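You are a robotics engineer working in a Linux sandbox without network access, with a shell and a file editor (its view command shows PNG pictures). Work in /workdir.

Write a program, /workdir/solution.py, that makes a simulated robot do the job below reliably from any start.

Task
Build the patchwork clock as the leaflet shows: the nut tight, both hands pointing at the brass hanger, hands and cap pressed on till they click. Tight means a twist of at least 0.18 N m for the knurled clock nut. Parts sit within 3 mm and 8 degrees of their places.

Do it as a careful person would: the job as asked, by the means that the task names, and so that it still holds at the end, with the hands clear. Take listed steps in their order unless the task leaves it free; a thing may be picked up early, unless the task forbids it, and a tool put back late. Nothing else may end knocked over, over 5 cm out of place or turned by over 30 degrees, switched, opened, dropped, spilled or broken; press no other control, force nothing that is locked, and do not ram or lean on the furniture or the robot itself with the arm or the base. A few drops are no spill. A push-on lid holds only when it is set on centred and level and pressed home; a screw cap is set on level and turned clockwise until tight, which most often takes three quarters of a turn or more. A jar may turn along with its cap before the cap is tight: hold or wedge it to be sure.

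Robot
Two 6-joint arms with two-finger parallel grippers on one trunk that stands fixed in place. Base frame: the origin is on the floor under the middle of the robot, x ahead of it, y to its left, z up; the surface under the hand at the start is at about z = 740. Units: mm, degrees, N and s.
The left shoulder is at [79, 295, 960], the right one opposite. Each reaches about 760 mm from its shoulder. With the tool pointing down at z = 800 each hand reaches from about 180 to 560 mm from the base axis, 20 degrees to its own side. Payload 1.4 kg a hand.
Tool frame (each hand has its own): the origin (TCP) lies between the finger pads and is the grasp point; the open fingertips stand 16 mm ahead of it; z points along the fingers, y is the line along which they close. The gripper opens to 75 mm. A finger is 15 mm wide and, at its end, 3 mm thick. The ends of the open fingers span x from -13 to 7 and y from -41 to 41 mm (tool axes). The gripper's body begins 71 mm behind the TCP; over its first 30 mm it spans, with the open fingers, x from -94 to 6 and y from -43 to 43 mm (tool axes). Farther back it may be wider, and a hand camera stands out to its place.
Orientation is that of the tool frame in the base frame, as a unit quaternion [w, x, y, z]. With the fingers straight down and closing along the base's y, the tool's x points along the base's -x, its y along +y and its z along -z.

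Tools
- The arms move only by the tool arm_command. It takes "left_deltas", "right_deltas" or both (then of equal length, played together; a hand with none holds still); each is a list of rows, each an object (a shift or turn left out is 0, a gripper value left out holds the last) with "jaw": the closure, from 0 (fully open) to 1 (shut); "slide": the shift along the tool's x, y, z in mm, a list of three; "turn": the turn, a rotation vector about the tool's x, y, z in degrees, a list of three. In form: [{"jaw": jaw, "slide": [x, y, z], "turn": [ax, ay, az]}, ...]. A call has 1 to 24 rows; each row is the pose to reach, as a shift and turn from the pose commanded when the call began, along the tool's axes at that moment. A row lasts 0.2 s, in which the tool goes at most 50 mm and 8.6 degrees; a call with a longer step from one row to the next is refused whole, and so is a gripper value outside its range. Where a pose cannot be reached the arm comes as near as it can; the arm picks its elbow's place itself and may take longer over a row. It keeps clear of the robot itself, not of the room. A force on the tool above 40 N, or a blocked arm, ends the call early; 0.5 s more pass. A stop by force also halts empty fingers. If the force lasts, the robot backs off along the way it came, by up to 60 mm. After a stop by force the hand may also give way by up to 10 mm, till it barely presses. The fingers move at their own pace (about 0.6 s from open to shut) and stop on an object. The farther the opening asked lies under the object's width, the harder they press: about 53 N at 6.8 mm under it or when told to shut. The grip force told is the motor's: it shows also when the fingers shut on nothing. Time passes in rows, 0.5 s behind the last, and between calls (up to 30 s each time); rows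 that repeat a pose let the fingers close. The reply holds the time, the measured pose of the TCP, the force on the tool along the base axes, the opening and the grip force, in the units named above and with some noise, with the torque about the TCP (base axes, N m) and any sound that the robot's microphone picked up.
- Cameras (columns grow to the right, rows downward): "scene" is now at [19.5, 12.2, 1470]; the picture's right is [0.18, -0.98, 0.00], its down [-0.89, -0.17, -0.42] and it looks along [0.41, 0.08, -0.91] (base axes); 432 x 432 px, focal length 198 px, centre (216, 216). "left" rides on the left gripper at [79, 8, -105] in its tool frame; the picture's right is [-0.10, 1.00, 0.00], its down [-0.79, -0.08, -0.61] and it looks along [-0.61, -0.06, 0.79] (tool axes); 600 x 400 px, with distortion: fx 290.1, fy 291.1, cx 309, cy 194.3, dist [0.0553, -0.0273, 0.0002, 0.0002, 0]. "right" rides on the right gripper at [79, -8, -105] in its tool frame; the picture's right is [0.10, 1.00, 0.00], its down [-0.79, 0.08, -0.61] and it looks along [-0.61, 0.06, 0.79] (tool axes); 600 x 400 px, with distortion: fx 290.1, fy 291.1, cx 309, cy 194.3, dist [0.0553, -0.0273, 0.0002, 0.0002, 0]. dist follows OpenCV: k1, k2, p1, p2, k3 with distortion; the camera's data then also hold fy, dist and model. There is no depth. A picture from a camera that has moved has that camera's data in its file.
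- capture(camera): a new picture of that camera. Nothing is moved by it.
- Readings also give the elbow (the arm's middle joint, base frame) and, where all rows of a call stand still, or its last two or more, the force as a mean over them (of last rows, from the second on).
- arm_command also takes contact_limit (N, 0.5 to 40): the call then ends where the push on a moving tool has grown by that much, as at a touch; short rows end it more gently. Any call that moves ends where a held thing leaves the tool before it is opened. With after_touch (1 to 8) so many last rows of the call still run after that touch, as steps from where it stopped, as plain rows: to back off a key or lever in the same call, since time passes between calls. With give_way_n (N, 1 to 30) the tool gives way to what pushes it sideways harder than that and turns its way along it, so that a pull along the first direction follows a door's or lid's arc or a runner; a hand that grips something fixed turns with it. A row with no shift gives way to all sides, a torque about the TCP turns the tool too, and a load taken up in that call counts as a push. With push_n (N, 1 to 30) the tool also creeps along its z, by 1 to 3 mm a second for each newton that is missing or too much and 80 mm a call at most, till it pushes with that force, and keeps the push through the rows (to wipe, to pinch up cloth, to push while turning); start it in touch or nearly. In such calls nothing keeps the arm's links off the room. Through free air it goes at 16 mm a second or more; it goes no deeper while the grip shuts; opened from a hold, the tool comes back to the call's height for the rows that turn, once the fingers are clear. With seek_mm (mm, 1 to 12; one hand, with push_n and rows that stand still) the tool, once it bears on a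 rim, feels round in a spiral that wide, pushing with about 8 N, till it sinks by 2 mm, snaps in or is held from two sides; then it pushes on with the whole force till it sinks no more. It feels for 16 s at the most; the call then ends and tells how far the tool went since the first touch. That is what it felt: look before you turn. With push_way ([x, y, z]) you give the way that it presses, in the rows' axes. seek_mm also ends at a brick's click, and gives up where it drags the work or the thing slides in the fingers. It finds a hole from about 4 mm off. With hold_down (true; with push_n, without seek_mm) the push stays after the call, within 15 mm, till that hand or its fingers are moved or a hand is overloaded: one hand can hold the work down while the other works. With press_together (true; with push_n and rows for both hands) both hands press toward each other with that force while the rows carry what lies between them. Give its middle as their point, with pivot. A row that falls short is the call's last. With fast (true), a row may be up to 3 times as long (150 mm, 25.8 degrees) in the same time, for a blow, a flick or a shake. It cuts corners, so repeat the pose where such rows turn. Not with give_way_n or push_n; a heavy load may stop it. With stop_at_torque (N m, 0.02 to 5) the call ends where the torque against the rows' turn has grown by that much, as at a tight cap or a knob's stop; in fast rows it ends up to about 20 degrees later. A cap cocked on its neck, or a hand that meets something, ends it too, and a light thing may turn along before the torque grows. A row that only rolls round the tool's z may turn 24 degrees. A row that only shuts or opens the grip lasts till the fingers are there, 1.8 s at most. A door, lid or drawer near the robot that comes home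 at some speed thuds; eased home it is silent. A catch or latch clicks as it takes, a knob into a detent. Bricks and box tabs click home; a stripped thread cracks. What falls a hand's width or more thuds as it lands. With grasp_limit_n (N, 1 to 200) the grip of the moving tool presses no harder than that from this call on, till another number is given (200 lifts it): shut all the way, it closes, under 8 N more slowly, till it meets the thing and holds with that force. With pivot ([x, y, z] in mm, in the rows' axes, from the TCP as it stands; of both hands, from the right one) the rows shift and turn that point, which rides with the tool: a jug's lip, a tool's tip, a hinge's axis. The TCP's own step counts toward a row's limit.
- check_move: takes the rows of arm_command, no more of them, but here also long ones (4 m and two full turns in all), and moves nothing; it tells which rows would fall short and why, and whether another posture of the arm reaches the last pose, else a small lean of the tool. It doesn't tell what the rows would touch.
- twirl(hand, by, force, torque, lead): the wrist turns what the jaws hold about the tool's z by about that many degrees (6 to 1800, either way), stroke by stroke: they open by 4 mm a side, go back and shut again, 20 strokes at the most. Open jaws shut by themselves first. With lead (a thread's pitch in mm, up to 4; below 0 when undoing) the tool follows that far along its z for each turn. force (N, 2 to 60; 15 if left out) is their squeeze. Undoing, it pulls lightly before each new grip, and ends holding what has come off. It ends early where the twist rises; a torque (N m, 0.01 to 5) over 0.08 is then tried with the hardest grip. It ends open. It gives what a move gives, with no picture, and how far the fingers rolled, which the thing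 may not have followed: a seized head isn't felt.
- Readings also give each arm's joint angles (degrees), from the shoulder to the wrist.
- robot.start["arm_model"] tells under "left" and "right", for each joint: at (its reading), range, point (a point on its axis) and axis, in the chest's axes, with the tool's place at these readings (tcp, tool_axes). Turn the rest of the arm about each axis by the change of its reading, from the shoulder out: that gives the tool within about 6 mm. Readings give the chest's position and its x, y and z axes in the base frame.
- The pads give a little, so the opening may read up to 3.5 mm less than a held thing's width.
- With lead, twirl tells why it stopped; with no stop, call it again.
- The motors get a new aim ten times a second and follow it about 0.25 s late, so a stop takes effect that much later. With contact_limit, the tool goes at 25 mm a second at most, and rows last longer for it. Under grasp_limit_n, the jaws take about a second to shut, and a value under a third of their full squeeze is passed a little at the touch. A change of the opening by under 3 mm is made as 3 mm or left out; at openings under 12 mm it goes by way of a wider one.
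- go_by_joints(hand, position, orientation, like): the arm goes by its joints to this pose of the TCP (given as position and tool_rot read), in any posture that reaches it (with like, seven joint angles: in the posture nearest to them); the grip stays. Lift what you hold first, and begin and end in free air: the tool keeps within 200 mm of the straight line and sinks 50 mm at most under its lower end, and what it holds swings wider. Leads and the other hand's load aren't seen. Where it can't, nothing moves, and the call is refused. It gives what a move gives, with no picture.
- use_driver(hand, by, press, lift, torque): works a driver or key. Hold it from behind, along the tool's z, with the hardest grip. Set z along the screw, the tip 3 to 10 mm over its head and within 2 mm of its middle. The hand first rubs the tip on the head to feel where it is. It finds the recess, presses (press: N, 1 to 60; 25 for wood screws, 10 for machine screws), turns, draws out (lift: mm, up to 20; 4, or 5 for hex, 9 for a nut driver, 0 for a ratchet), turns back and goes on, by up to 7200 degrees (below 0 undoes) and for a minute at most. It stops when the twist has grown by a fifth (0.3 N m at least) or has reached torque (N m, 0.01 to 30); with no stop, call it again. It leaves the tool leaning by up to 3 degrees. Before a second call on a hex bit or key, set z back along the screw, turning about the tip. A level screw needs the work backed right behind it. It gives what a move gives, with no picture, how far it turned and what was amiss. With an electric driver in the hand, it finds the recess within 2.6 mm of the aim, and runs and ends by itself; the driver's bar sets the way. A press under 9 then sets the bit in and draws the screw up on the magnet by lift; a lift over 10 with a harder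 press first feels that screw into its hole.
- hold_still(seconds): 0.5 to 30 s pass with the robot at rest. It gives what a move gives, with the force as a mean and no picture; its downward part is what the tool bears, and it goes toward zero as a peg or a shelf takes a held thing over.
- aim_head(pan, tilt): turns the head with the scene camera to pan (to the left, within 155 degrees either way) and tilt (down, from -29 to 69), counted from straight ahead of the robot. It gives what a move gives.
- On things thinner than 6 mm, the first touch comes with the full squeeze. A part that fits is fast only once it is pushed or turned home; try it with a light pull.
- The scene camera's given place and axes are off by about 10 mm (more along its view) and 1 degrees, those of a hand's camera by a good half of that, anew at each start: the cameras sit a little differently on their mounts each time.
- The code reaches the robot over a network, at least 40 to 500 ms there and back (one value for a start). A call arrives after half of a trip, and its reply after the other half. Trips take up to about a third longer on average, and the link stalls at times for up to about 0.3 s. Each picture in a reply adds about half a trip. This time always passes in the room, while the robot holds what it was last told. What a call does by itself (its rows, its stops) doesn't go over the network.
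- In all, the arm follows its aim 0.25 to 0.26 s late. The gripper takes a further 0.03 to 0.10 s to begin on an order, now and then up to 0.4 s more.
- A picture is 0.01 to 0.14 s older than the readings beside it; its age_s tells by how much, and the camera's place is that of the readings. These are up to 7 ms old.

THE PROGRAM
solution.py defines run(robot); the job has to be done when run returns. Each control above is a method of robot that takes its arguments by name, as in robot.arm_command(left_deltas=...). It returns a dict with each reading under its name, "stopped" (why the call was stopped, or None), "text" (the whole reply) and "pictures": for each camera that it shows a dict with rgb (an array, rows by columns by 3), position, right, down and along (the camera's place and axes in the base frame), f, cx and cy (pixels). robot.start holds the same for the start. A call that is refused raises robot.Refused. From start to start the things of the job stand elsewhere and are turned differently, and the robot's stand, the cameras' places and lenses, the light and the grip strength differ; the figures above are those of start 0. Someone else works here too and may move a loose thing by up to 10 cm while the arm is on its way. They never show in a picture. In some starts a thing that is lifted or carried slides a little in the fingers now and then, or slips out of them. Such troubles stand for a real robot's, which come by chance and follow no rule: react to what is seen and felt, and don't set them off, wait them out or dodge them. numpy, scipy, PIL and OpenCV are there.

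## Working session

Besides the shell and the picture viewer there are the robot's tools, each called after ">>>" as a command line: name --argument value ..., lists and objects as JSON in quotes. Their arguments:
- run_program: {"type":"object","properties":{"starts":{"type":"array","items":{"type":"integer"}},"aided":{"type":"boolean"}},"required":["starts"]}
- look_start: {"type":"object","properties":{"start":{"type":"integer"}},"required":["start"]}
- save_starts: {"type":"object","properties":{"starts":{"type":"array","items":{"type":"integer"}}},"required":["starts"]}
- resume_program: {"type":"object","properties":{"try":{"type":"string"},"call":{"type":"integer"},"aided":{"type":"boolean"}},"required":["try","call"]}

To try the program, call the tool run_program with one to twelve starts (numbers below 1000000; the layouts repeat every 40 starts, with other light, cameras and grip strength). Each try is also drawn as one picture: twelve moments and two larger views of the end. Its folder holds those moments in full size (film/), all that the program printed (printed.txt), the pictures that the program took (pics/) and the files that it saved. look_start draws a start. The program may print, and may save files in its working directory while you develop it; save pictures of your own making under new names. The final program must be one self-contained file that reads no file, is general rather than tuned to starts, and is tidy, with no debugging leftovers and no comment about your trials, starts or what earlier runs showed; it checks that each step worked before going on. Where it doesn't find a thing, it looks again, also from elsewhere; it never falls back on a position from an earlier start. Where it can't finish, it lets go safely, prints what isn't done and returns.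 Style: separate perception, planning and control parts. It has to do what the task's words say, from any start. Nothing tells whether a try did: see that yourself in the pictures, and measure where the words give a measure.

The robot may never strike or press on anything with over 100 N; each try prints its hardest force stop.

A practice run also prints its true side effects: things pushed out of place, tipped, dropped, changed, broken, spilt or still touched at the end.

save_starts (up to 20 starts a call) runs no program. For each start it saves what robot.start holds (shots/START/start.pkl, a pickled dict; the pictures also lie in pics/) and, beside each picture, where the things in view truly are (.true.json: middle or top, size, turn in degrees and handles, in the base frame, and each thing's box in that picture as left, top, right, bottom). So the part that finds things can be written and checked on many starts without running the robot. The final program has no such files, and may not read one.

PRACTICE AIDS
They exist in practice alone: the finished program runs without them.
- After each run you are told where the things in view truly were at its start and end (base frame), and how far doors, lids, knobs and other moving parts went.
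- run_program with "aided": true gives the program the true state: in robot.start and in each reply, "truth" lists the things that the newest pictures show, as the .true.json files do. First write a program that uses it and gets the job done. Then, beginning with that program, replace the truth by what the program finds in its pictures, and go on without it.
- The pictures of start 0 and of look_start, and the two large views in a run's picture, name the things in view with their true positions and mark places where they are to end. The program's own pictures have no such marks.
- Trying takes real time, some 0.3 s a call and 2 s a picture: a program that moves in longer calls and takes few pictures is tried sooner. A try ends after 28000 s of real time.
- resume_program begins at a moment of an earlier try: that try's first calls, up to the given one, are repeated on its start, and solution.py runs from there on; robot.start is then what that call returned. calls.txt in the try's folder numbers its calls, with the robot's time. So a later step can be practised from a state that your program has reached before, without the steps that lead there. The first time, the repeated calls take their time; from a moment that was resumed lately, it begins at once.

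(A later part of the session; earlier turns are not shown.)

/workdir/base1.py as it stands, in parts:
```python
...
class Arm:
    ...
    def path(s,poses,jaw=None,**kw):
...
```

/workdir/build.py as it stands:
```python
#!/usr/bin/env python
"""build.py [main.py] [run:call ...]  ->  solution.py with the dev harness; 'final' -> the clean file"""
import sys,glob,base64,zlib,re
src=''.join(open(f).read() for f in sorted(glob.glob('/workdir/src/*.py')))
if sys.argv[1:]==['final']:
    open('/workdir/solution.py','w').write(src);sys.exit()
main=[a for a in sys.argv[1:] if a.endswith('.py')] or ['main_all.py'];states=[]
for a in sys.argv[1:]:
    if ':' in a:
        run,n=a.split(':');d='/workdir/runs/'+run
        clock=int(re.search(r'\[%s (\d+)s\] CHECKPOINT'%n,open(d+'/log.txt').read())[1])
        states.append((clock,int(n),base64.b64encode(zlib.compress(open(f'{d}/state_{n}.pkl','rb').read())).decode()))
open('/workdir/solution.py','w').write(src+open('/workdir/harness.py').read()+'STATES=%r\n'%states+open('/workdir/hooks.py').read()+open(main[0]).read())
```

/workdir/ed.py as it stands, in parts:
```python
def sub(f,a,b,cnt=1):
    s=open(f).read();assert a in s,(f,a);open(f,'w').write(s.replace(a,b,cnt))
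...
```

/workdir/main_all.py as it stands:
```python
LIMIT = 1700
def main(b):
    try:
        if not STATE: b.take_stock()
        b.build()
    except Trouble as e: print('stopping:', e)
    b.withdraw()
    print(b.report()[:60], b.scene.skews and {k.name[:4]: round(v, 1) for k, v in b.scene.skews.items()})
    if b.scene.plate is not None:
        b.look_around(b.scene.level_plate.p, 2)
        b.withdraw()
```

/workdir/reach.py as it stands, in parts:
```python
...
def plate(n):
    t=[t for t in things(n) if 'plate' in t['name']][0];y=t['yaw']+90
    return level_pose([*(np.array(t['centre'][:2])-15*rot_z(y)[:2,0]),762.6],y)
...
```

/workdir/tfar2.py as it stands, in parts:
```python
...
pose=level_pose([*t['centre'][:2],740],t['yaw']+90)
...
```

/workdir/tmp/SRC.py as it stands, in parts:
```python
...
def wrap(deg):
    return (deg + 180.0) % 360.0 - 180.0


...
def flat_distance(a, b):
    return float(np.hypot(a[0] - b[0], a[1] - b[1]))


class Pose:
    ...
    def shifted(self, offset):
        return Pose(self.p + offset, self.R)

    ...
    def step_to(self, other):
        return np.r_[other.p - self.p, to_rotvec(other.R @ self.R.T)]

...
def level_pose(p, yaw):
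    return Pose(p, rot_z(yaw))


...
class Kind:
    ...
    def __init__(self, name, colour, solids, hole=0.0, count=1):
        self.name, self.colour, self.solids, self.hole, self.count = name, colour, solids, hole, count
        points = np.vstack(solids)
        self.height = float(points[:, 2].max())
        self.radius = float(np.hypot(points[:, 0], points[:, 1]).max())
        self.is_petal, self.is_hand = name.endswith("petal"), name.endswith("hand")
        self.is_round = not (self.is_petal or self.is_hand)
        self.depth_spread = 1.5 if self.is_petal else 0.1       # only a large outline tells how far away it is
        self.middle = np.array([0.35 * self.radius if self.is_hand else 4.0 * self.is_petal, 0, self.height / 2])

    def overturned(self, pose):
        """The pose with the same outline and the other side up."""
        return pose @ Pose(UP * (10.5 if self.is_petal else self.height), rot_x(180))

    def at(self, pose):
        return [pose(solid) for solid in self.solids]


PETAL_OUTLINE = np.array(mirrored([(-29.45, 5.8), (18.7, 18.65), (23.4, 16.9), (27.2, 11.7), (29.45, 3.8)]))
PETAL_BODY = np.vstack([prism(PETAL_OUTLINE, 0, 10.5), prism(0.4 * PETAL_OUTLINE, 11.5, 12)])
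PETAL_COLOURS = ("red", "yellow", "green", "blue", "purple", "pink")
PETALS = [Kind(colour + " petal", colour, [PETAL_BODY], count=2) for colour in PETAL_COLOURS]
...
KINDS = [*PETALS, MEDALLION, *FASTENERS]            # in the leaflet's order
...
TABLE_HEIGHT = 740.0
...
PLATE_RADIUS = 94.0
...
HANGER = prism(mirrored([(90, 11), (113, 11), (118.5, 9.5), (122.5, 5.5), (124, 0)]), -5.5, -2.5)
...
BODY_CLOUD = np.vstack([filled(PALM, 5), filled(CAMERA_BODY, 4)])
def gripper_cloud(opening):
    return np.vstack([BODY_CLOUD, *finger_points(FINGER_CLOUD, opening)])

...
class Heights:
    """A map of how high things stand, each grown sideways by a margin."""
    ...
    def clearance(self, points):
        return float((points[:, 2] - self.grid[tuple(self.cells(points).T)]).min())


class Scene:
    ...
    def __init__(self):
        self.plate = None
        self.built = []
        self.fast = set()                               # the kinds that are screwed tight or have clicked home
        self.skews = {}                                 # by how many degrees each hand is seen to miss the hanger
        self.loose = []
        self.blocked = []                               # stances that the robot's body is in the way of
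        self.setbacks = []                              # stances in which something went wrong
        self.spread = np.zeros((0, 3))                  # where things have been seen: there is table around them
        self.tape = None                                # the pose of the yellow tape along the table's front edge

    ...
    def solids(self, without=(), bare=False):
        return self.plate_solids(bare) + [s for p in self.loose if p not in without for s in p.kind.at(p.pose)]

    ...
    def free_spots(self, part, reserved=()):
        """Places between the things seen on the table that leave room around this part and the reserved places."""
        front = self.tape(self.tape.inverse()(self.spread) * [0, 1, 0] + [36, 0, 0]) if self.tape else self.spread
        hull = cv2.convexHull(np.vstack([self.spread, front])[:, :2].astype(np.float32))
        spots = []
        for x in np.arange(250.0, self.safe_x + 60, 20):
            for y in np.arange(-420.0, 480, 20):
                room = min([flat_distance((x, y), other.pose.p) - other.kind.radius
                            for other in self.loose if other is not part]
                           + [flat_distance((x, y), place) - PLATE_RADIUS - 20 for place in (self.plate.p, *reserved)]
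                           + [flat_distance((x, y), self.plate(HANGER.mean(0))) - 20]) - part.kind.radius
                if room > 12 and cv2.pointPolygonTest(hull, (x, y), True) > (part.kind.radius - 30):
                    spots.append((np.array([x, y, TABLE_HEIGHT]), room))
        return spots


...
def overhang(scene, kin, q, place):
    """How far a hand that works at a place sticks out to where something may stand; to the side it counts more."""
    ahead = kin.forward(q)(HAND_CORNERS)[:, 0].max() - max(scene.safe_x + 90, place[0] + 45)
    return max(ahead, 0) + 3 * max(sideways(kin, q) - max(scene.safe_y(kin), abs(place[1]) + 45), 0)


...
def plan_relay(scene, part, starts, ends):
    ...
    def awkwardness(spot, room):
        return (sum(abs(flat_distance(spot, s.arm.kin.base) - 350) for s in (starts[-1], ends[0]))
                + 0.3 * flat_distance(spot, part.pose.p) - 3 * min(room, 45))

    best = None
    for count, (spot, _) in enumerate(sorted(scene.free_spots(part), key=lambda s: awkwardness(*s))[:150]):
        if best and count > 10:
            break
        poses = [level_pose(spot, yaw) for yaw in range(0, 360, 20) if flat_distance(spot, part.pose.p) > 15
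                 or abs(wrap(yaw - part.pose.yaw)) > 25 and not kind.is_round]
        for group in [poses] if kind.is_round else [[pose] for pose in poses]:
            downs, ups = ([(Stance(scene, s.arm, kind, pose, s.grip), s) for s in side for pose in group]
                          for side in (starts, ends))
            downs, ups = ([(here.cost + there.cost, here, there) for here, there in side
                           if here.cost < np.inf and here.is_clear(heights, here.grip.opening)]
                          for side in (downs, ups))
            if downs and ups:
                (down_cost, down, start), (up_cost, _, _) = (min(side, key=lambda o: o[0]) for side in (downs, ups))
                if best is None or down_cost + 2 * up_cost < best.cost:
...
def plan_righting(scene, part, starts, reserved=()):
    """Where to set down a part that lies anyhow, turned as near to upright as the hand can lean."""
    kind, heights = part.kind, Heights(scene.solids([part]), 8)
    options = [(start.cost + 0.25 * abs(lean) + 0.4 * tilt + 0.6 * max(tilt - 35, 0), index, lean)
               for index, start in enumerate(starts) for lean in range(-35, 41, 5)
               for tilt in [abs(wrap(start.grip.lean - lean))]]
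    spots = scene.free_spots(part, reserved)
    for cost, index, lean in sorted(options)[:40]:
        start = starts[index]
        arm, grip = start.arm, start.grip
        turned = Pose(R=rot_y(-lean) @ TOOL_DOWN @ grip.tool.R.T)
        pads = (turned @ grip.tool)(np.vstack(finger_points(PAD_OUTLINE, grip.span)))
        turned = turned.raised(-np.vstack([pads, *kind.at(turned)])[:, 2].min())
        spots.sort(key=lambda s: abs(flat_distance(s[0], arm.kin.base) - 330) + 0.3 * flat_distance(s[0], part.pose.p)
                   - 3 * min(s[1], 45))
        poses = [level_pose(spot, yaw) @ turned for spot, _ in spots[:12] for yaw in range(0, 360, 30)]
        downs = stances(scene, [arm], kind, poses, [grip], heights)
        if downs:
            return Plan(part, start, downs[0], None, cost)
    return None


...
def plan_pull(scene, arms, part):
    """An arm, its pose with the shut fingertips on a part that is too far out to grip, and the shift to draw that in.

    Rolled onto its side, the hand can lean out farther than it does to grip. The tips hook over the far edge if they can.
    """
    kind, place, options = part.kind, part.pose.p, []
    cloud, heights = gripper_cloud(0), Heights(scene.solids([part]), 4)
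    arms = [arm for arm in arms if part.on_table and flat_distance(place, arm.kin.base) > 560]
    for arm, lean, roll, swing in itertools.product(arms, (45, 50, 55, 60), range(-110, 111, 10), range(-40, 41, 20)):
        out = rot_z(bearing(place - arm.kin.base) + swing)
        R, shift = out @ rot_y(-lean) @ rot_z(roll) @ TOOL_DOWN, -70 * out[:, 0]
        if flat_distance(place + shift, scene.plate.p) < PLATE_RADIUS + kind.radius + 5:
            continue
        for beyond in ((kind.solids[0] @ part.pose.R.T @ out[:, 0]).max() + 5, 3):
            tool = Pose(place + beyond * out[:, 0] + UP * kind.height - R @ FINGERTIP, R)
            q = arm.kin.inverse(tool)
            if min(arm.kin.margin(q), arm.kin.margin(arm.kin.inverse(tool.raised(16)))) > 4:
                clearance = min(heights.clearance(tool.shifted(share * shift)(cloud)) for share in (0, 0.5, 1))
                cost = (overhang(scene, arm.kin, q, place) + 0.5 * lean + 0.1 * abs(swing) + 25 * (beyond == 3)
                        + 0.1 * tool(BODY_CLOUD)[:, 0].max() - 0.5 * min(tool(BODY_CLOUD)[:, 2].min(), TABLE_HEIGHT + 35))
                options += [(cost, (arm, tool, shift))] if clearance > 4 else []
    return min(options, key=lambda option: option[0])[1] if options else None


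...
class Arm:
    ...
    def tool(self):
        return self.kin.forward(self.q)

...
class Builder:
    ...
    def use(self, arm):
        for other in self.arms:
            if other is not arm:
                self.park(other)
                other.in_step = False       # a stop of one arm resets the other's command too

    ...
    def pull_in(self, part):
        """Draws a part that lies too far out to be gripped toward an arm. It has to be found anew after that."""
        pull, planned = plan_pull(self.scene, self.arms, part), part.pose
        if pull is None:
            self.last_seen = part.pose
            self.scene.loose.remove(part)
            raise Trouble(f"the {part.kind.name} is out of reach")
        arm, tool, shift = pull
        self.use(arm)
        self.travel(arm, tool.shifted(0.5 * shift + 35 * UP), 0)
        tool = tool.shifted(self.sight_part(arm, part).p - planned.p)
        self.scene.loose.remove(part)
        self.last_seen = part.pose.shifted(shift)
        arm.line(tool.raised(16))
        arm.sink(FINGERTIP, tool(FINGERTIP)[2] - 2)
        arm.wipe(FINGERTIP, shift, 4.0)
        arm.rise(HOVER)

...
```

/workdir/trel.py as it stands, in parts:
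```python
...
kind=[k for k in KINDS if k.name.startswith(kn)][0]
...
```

```bash
cd /workdir && cat ed.py && cp -r src src_040 && grep -n "\.radius" src/*.py | wc -l && cat hooks.py | head -120
```

```text
def sub(f,a,b,cnt=1):
    s=open(f).read();assert a in s,(f,a);open(f,'w').write(s.replace(a,b,cnt))
def between(f,a,b,new):
    s=open(f).read();i=s.index(a);j=s.index(b,i) if b else len(s);open(f,'w').write(s[:i]+new+s[j:])
A,B,C,D,E,F=['/workdir/src/'+n for n in ('a_geometry.py','b_shapes.py','c_perception.py','d_planning.py','e_control.py','f_task.py')]
12
def hooks():
    def rel(b): return b.scene.plate.inverse() @ b.hold.where
    def on_seat(b):
        r = rel(b)
        if b.hold.kind.is_petal: r = min(PETAL_SEATS, key=lambda s: np.linalg.norm(s.p - r.p)).inverse() @ r
        return pz(r)
    def true_rel(b):
        T = getattr(SPY, 'truth', None) or []
        P = [t for t in T if 'plate' in t['name']]
        if not P: return ''
        y = P[0]['yaw'] + 90; P = level_pose([*(np.array(P[0]['centre'][:2]) - 15 * rot_z(y)[:2, 0]), 764], y)
        t = min(T, key=lambda t: np.linalg.norm(np.array(t['centre']) - b.hold.where.p) + 99 * (b.hold.kind.name.split()[0] not in t['name']))
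        r = P.inverse() @ level_pose(np.array(t['centre']) - UP * t['size'][2] / 2, t['yaw'] + 90)
        if b.hold.kind.is_hand: r = r @ Pose([-(b.hold.kind.radius - 9) / 2, 0, 0])
        if b.hold.kind.is_petal: r = min(PETAL_SEATS, key=lambda s: np.linalg.norm(s.p - r.p)).inverse() @ r
        return f'TRUE {r.p.round(1)} {r.yaw:.0f} tilt {t["tilt"]}'
    wrap_('Builder', 'take_stock', None, lambda r, c, b: (log('offsets', [a.kin.offsets for a in b.arms], 'plate', b.scene.plate.p, b.scene.plate.yaw), [log(' part', p.kind.name, p.pose.p, round(p.pose.yaw)) for p in b.scene.loose]))
    wrap_(None, 'plan_carry', lambda *a, **k: (checkpoint(B, 'plan ' + (a[2][0].kind.name if a[2] else '-')), time.process_time())[1],
          lambda r, c, *a, **k: log('PLAN', r and (r.part.kind.name, r.start.arm.side, 'lean', r.start.grip.lean, 'exact', r.start.grip.exact, 'cramp %.0f' % r.start.cramp, 'from', r.part.pose.p, 'to', r.end.pose.p, 'seat' if r.seat else 'RELAY', 'q', r.start.q.round(), r.end.q.round()), '%.1fs' % (time.process_time() - c)))
    wrap_('Builder', 'sight_part', lambda b, arm, part: part.pose, lambda r, c, b, arm, part: log(' sight', c.step_to(r)))
    wrap_('Hold', 'measure', None, lambda r, c, h, v, *a, **k: log('  hold', pz(h.tool_for(Pose()).inverse().inverse() @ h.grip.tool.inverse()), 'ag %.2f' % h.agreement, 'w', h.arm.opening))
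    wrap_('Builder', 'sight_plate', lambda b, *a, **k: b.scene.plate, lambda r, c, b, *a, **k: log('  plate', c.step_to(b.scene.plate), *((on_seat(b), true_rel(b)) if b.hold and not b.hold.kind.is_petal else ())))
    wrap_('Builder', 'observe', None, lambda r, c, b, *a, **k: log(' on seat', on_seat(b), true_rel(b)))
    wrap_('Arm', 'can_reach', None, lambda r, c, *a, **k: log('  can_reach', r))
    wrap_('Arm', 'step', lambda a, t, w: a.reading.copy(), lambda r, c, a, t, w: log('   step', *[f'J{j+1}{"+" if w[j] > 0 else "-"} want {t[j]:.2f} got {a.reading[j] - c[j]:.2f} (bias {a.bias[j]:.2f} lag {a.step_lag[j]:.2f})' for j in np.flatnonzero(w)], 'others %.2f' % abs((a.reading - c)[w == 0]).max()))
    wrap_('Arm', 'poise', lambda *a: SPY.n, lambda r, c, a, p, place, *x: log('  poised in', SPY.n - c, a.misses(p, place)[[0, 3]], 'gap %.1f' % (a.tool(p)[2] - place[2])))
    wrap_('Search', 'next_stroke', None, lambda r, c, s, o, h, *a: log(' STROKE from', o, 'to', s.end[:2], 'handy', h[:2]))
    wrap_('Arm', 'drag', lambda a, *x: a.reading.copy(), lambda r, c, a, p, sh, f: log('   drag pull %.1f' % f, 'moved', a.reading - c))
    wrap_('Arm', 'line', None, lambda r, c, a, goal, *x, **k: log('   line miss', goal.step_to(a.tool), 'F', a.force))
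    wrap_('Arm', 'sink', None, lambda r, c, a, p, h, *x, **k: log('  sink left %.2f' % (a.tool(p)[2] - h), B.hold and on_seat(B)))
    wrap_('Arm', 'squeeze', None, lambda r, c, a, f: log(' squeeze', a.opening))
    wrap_('Builder', 'travel', None, lambda r, c, b, a, goal, *x, **k: log('  travel miss', a.side, goal.step_to(a.tool)))
    for n in ('pick', 'set_down', 'fit_petal', 'thread_on', 'release', 'fit_on_shaft', 'free_hands', 'search', 'inspect', 'review_plate', 'sweep', 'slide_plate', 'pull_in', 'uncover', 'look_around', 'set_hand', 'tighten', 'press_on'):
        wrap_('Builder', n, lambda b, *a, n=n, **k: (log(n.upper()), n.startswith('fit') and checkpoint(b, n)), None)
    wrap_(None, 'find_strays', None, lambda r, c, v, k, *a: log(' STRAYS', k.name, [(p.p, round(p.tilt), round(p.yaw)) for p in r]))
    wrap_('Builder', 'carry')
    wrap_(None, 'plan_pull', None, lambda r, c, s, a, p: log('PULL', p.kind.name, p.pose.p, r and (r[0].side, r[0].kin.inverse(r[1]).round(), r[2].round())))
    wrap_('Arm', 'wipe', lambda a, p, *x: a.tool(p), lambda r, c, a, p, *x: log('WIPED from', c, 'to', a.tool(p), 'F', a.force))
    wrap_('Builder', 'feel_for', lambda b, s, p, m, d, n: log('FEEL', b.hold.kind.name, 'mouth z %.1f depth %.1f' % (m[2], d)), lambda r, c, b, s, p, m, *x: log('FELT', r, b.scene.plate.inverse()(b.hold.where(p)) - m, true_rel(b)))
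    wrap_('Arm', 'wiggle', lambda a, p, f: a.tool(p), lambda r, c, a, p, f: log('   wiggle moved', B.scene.plate.R.T @ (a.tool(p) - c), 'F', a.force))
    wrap_('Arm', 'get_in_step', None, lambda r, c, a: log('   in step', a.side))
    wrap_('Builder', 'lower', None, lambda r, c, b, **k: log('LOWERED', on_seat(b), true_rel(b)))
    wrap_('Hold', 'correct_height', None, lambda r, c, h, e: log('  corrected %.2f' % e))
    wrap_('Arm', 'press', None, lambda r, c, a, p, f, *x, **k: log('PRESS', f[2], 'F', a.force, 'at', B.scene.plate.inverse()(a.tool(p)), 'lead %.0f' % (a.kin.forward(a.command).p - a.kin.forward(a.reading).p)[2], 'w', a.opening))
    wrap_('Builder', 'tighten', lambda b: checkpoint(b, 'tighten'))
    wrap_('Builder', 'press_on', lambda b, k: checkpoint(b, 'press_on ' + k.name))
    wrap_('Builder', 'snug_up', None, lambda r, c, b, a, m: log('SNUG', r, '%.2f' % a.twist_felt))
    wrap_('Builder', 'calibrate', None, lambda r, c, b, v: log('CALIBRATE', r))
    wrap_('Arm', 'twist', None, lambda r, c, a, p, ang, push=0, **k: push and log('TWIST', ang, push, 'J6 defl %.2f' % (a.command - a.slack)[5], 'T', a.torque, 'F', a.force, 'w', a.opening, 'at', B.scene.plate.inverse()(a.tool(p))))
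    wrap_('Builder', 'grip_on_shaft', None, lambda r, c, b, st, f: log('GRIP', b.scene.plate.inverse()(st.arm.tool(r)), 'yaw %.1f' % b.scene.plate.yaw, tr('plate', 'd clock nut')))
    wrap_('Builder', 'shows_seated', None, lambda r, c, b, s, kind, *a, **k: log(' SEATED', kind.name, r, len(s), b.scene.skews.get(kind, '')))
    wrap_(None, 'fit_part', None, lambda r, c, v, kind, start, *a, **k: log('    fit', kind.name, fz(r), (start.inverse() @ r.pose).p, to_rotvec(start.R.T @ r.pose.R)))
    wrap_(None, 'fit_plate', None, lambda r, c, *a, **k: log('    fit plate', fz(r)) if B.scene.loose or B.scene.built else None)
HOOKS.append(hooks)
_run = run
def run(robot):
    global SPY, B, STATE
    _, STATE_N, STATE = min(STATES, key=lambda s: abs(s[0] - robot.start.get('clock', 0))) if STATES and robot.start.get('clock', 1) > 0.5 else (0, 0, None)
    SPY = Spy(robot, STATE_N); install(); t = time.process_time()
    try:
        if STATE:
            B = load_state(zlib.decompress(base64.b64decode(STATE)), SPY)
            log('RESUMED', robot.start.get('clock'))
        else:
            B = Builder(SPY)
        main(B)
    except Exception:
        log(traceback.format_exc()); print(traceback.format_exc()[-200:])
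    try: checkpoint(B, 'end')
    except Exception as e: print('no checkpoint', e)
    print('calls', SPY.n, 'clock', SPY.clock, 'cpu %.0f' % (time.process_time() - t))
def tr(*names): return [(t['centre'], t['yaw'], t['tilt']) for n in names for t in getattr(SPY, 'truth', []) if n in t['name']]
```

```bash
cd /workdir && python - <<'EOF'
from ed import *
sub(B,'''        self.middle = np.array([0.35 * self.radius if self.is_hand else 4.0 * self.is_petal, 0, self.height / 2])
''','''        self.middle = np.array([0.35 * self.radius if self.is_hand else 4.0 * self.is_petal, 0, self.height / 2])
        centre, self.footprint = cv2.minEnclosingCircle(points[:, :2].astype(np.float32))
        self.centre = np.array([*centre, 0.0])
''')
sub(B,'''    def at(self, pose):
        return [pose(solid) for solid in self.solids]
''','''    def at(self, pose):
        return [pose(solid) for solid in self.solids]

    def centred(self, pose):
        """The pose, shifted so that the part's footprint lies around the place of its origin."""
        return pose.shifted(-pose.R @ self.centre * [1, 1, 0])
''')
sub(D,'''                room = min([flat_distance((x, y), other.pose.p) - other.kind.radius
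                            for other in self.loose if other is not part]
                           + [flat_distance((x, y), place) - PLATE_RADIUS - 20 for place in (self.plate.p, *reserved)]
                           + [flat_distance((x, y), self.plate(HANGER.mean(0))) - 20]) - part.kind.radius
                if room > 12 and cv2.pointPolygonTest(hull, (x, y), True) > (part.kind.radius - 30):
                    spots.append((np.array([x, y, TABLE_HEIGHT]), room))
''','''                room = min(flat_distance((x, y), centre) - radius for centre, radius in taken) - part.kind.footprint
                if room > 12 and cv2.pointPolygonTest(hull, (x, y), True) > part.kind.footprint - 30:
                    spots.append((np.array([x, y, TABLE_HEIGHT]), room))
''')
sub(D,'''        spots = []
        for x in np.arange(250.0''','''        taken = [(other.pose(other.kind.centre), other.kind.footprint) for other in self.loose if other is not part]
        taken += [(place, PLATE_RADIUS + 20) for place in (self.plate.p, *reserved)] + [(self.plate(HANGER.mean(0)), 20)]
        spots = []
        for x in np.arange(250.0''')
sub(D,'''        poses = [level_pose(spot, yaw) for yaw in range(0, 360, 20) if flat_distance(spot, part.pose.p) > 15
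                 or abs(wrap(yaw - part.pose.yaw)) > 25 and not kind.is_round]
''','''        poses = [pose for yaw in range(0, 360, 20) for pose in [kind.centred(level_pose(spot, yaw))]
                 if flat_distance(pose.p, part.pose.p) > 15 or abs(wrap(yaw - part.pose.yaw)) > 25 and not kind.is_round]
''')
sub(D,'''        poses = [level_pose(spot, yaw) @ turned for spot, _ in spots[:12] for yaw in range(0, 360, 30)]
''','''        poses = [kind.centred(level_pose(spot, yaw) @ turned) for spot, _ in spots[:12] for yaw in range(0, 360, 30)]
''')
# pulls: keep off the plate, and vary after a failure
sub(D,'''    cloud, heights = gripper_cloud(0), Heights(scene.solids([part]), 4)
''','''    cloud, maps = gripper_cloud(0), [Heights(scene.solids([part]), margin) for margin in (4, 14)]
''')
sub(D,'''                clearance = min(heights.clearance(tool.shifted(share * shift)(cloud)) for share in (0, 0.5, 1))
                cost = (overhang(scene, arm.kin, q, place) + 0.5 * lean + 0.1 * abs(swing) + 25 * (beyond == 3)
                        + 0.1 * tool(BODY_CLOUD)[:, 0].max() - 0.5 * min(tool(BODY_CLOUD)[:, 2].min(), TABLE_HEIGHT + 35))
                options += [(cost, (arm, tool, shift))] if clearance > 4 else []
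''','''                swept, body = np.vstack([tool(cloud) + share * shift for share in (0, 0.5, 1)]), tool(BODY_CLOUD)
                clear, roomy = (heights.clearance(swept) > 4 for heights in maps)
                repeats = sum(np.linalg.norm(tool.step_to(other)) < 30 for other in scene.pulls)
                cost = (overhang(scene, arm.kin, q, place) + 0.5 * lean + 0.2 * abs(swing) + 25 * (beyond == 3) - 10 * roomy
                        + 0.1 * body[:, 0].max() - 0.5 * min(body[:, 2].min(), TABLE_HEIGHT + 35) + 15 * repeats)
                options += [(cost, (arm, tool, shift))] if clear else []
''')
sub(D,'''        self.spread = np.zeros((0, 3)) ''','''        self.pulls = []                                 # tool poses from which a part has been drawn in
        self.spread = np.zeros((0, 3)) ''')
sub(F,'''        arm, tool, shift = pull
        self.use(arm)
''','''        arm, tool, shift = pull
        self.scene.pulls.append(tool)
        self.use(arm)
''')
EOF
./build.py main_all.py && python lint.py | grep -v "unused local"; python - <<'EOF'
import sys; sys.path.insert(0,'/workdir')
from dev import *
for k in KINDS[5:]: print(k.name,k.centre,k.footprint,k.radius)
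EOF
cat trel.py; cat tfar2.py | head -40
```

```text
unused: []
unknown attrs: []
pink petal [-0.16  0.    0.  ] 29.85590362548828 30.015704222956355
medallion [0. 0. 0.] 28.000099182128906 28.000000000000004
nut [0. 0. 0.] 12.60010051727295 12.600000000000001
hour hand [20.5  0.   0. ] 29.500099182128906 50.0
minute hand [33.5  0.   0. ] 42.500099182128906 76.0
cap [0. 0. 0.] 7.300100326538086 7.3
from dev import *
run,n,kn=sys.argv[1],int(sys.argv[2]),sys.argv[3]
B=state(run,n); sc=B.scene
kind=[k for k in KINDS if k.name.startswith(kn)][0]
print('plate',sc.plate.p,sc.plate.yaw,'spread',cv2.convexHull(sc.spread)[:,0])
for p in sc.loose: print(' ',p.kind.name,p.pose.p,round(p.pose.yaw))
def d(s): return f'{s.arm.side} lean {s.grip.lean} ex {s.grip.exact} span {s.grip.span} cost {s.cost:.1f} q {s.q.round()}'
for part in [p for p in sc.loose if p.kind is kind]:
    st=pick_stances(sc,B.arms,part); print('PART',part.pose.p,len(st),[d(s) for s in st[:3]])
    for seat in sc.free_seats(kind):
        en=seat_stances(sc,B.arms,kind,seat); print('  SEAT',(sc.level_plate@seat).p,len(en),[d(s) for s in en[:3]])
        if st and en:
            pr=best_pair(st,en); print('   pair',pr and (d(pr[0]),d(pr[1])))
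            t=time.time();pl=plan_relay(sc,part,st,en); print('   relay',pl and (pl.end.pose.p,pl.end.pose.yaw,d(pl.start),d(pl.end),pl.cost),time.time()-t)
from dev import *
b=state('034_start0',73)
for a in b.arms: a.kin.offsets=np.zeros(6)
s=15;T={}
for f in glob.glob(f'shots/{s}/**/*.true.json',recursive=True):
    J=json.load(open(f));J=J if isinstance(J,list) else J.get('things',J)
    for t in J: T[(t['name'],tuple(t['centre']))]=t
for t in T.values(): print(t['name'],t['centre'],t['yaw'],t['size'])
t=[t for t in T.values() if 'yellow' in t['name'] and t['centre'][0]>680][0]
pose=level_pose([*t['centre'][:2],740],t['yaw']+90)
k=PETALS[1]
for arm in b.arms:
  out=[]
  for g in FAR_GRIPS[k]:
    tool=pose@g.tool;q=arm.kin.inverse(tool)
    out.append((arm.kin.margin(q),arm.kin.margin(arm.kin.inverse(tool.raised(15))),q.round(),g.span,tool.R[2,2]))
  out.sort(key=lambda o:-o[0])
  for o in out[:6]: print(arm.side,o)
print(json.dumps({k:v for k,v in pickle.load(open('shots/15/start.pkl','rb'))['arm_model']['right'].items()},default=str)[:1500])
print('---')
sc=Scene();P=[t for t in T.values() if 'plate' in t['name']][0];y=P['yaw']+90
sc.plate=level_pose([*(np.array(P['centre'][:2])-15*rot_z(y)[:2,0]),FACE_HEIGHT],y)
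for t in T.values():
    k=[k for k in KINDS if k.name.split()[0] in t['name'].split()]
    if k:
        k=k[0];pose=level_pose([*t['centre'][:2],740],t['yaw']+90)
        if k.is_hand: pose=pose@Pose([-(k.radius-9)/2,0,0])
        sc.loose.append(Part(k,pose))
p=[p for p in sc.loose if p.kind is PETALS[1]][0]
H=Heights(sc.solids([p]),0);H0=Heights([],0)
for g in FAR_GRIPS[p.kind]+GRIPS[p.kind]:
    s=Stance(sc,b.arms[1],p.kind,p.pose,g)
    if s.cost<np.inf:
        fingers=np.vstack(finger_points(FINGER_CLOUD,g.opening))
        print(g.lean,g.span,round(s.cost,1),H.clearance(s.tool(fingers)),H.clearance(s.tool(BODY_CLOUD)),H0.clearance(s.tool(fingers)),H0.clearance(s.tool(BODY_CLOUD)))
sc.spread=np.float32([part.pose.p[:2] for part in sc.loose] + list(sc.plate(PLATE_DISC)[:, :2]));import time;t=time.time()
pl=plan_carry(sc,b.arms,[p for p in sc.loose if p.kind is PETALS[1]],sc.free_seats(PETALS[1]))
print(pl.part.kind.name,pl.part.pose.p,pl.end.pose.p,time.time()-t)
```

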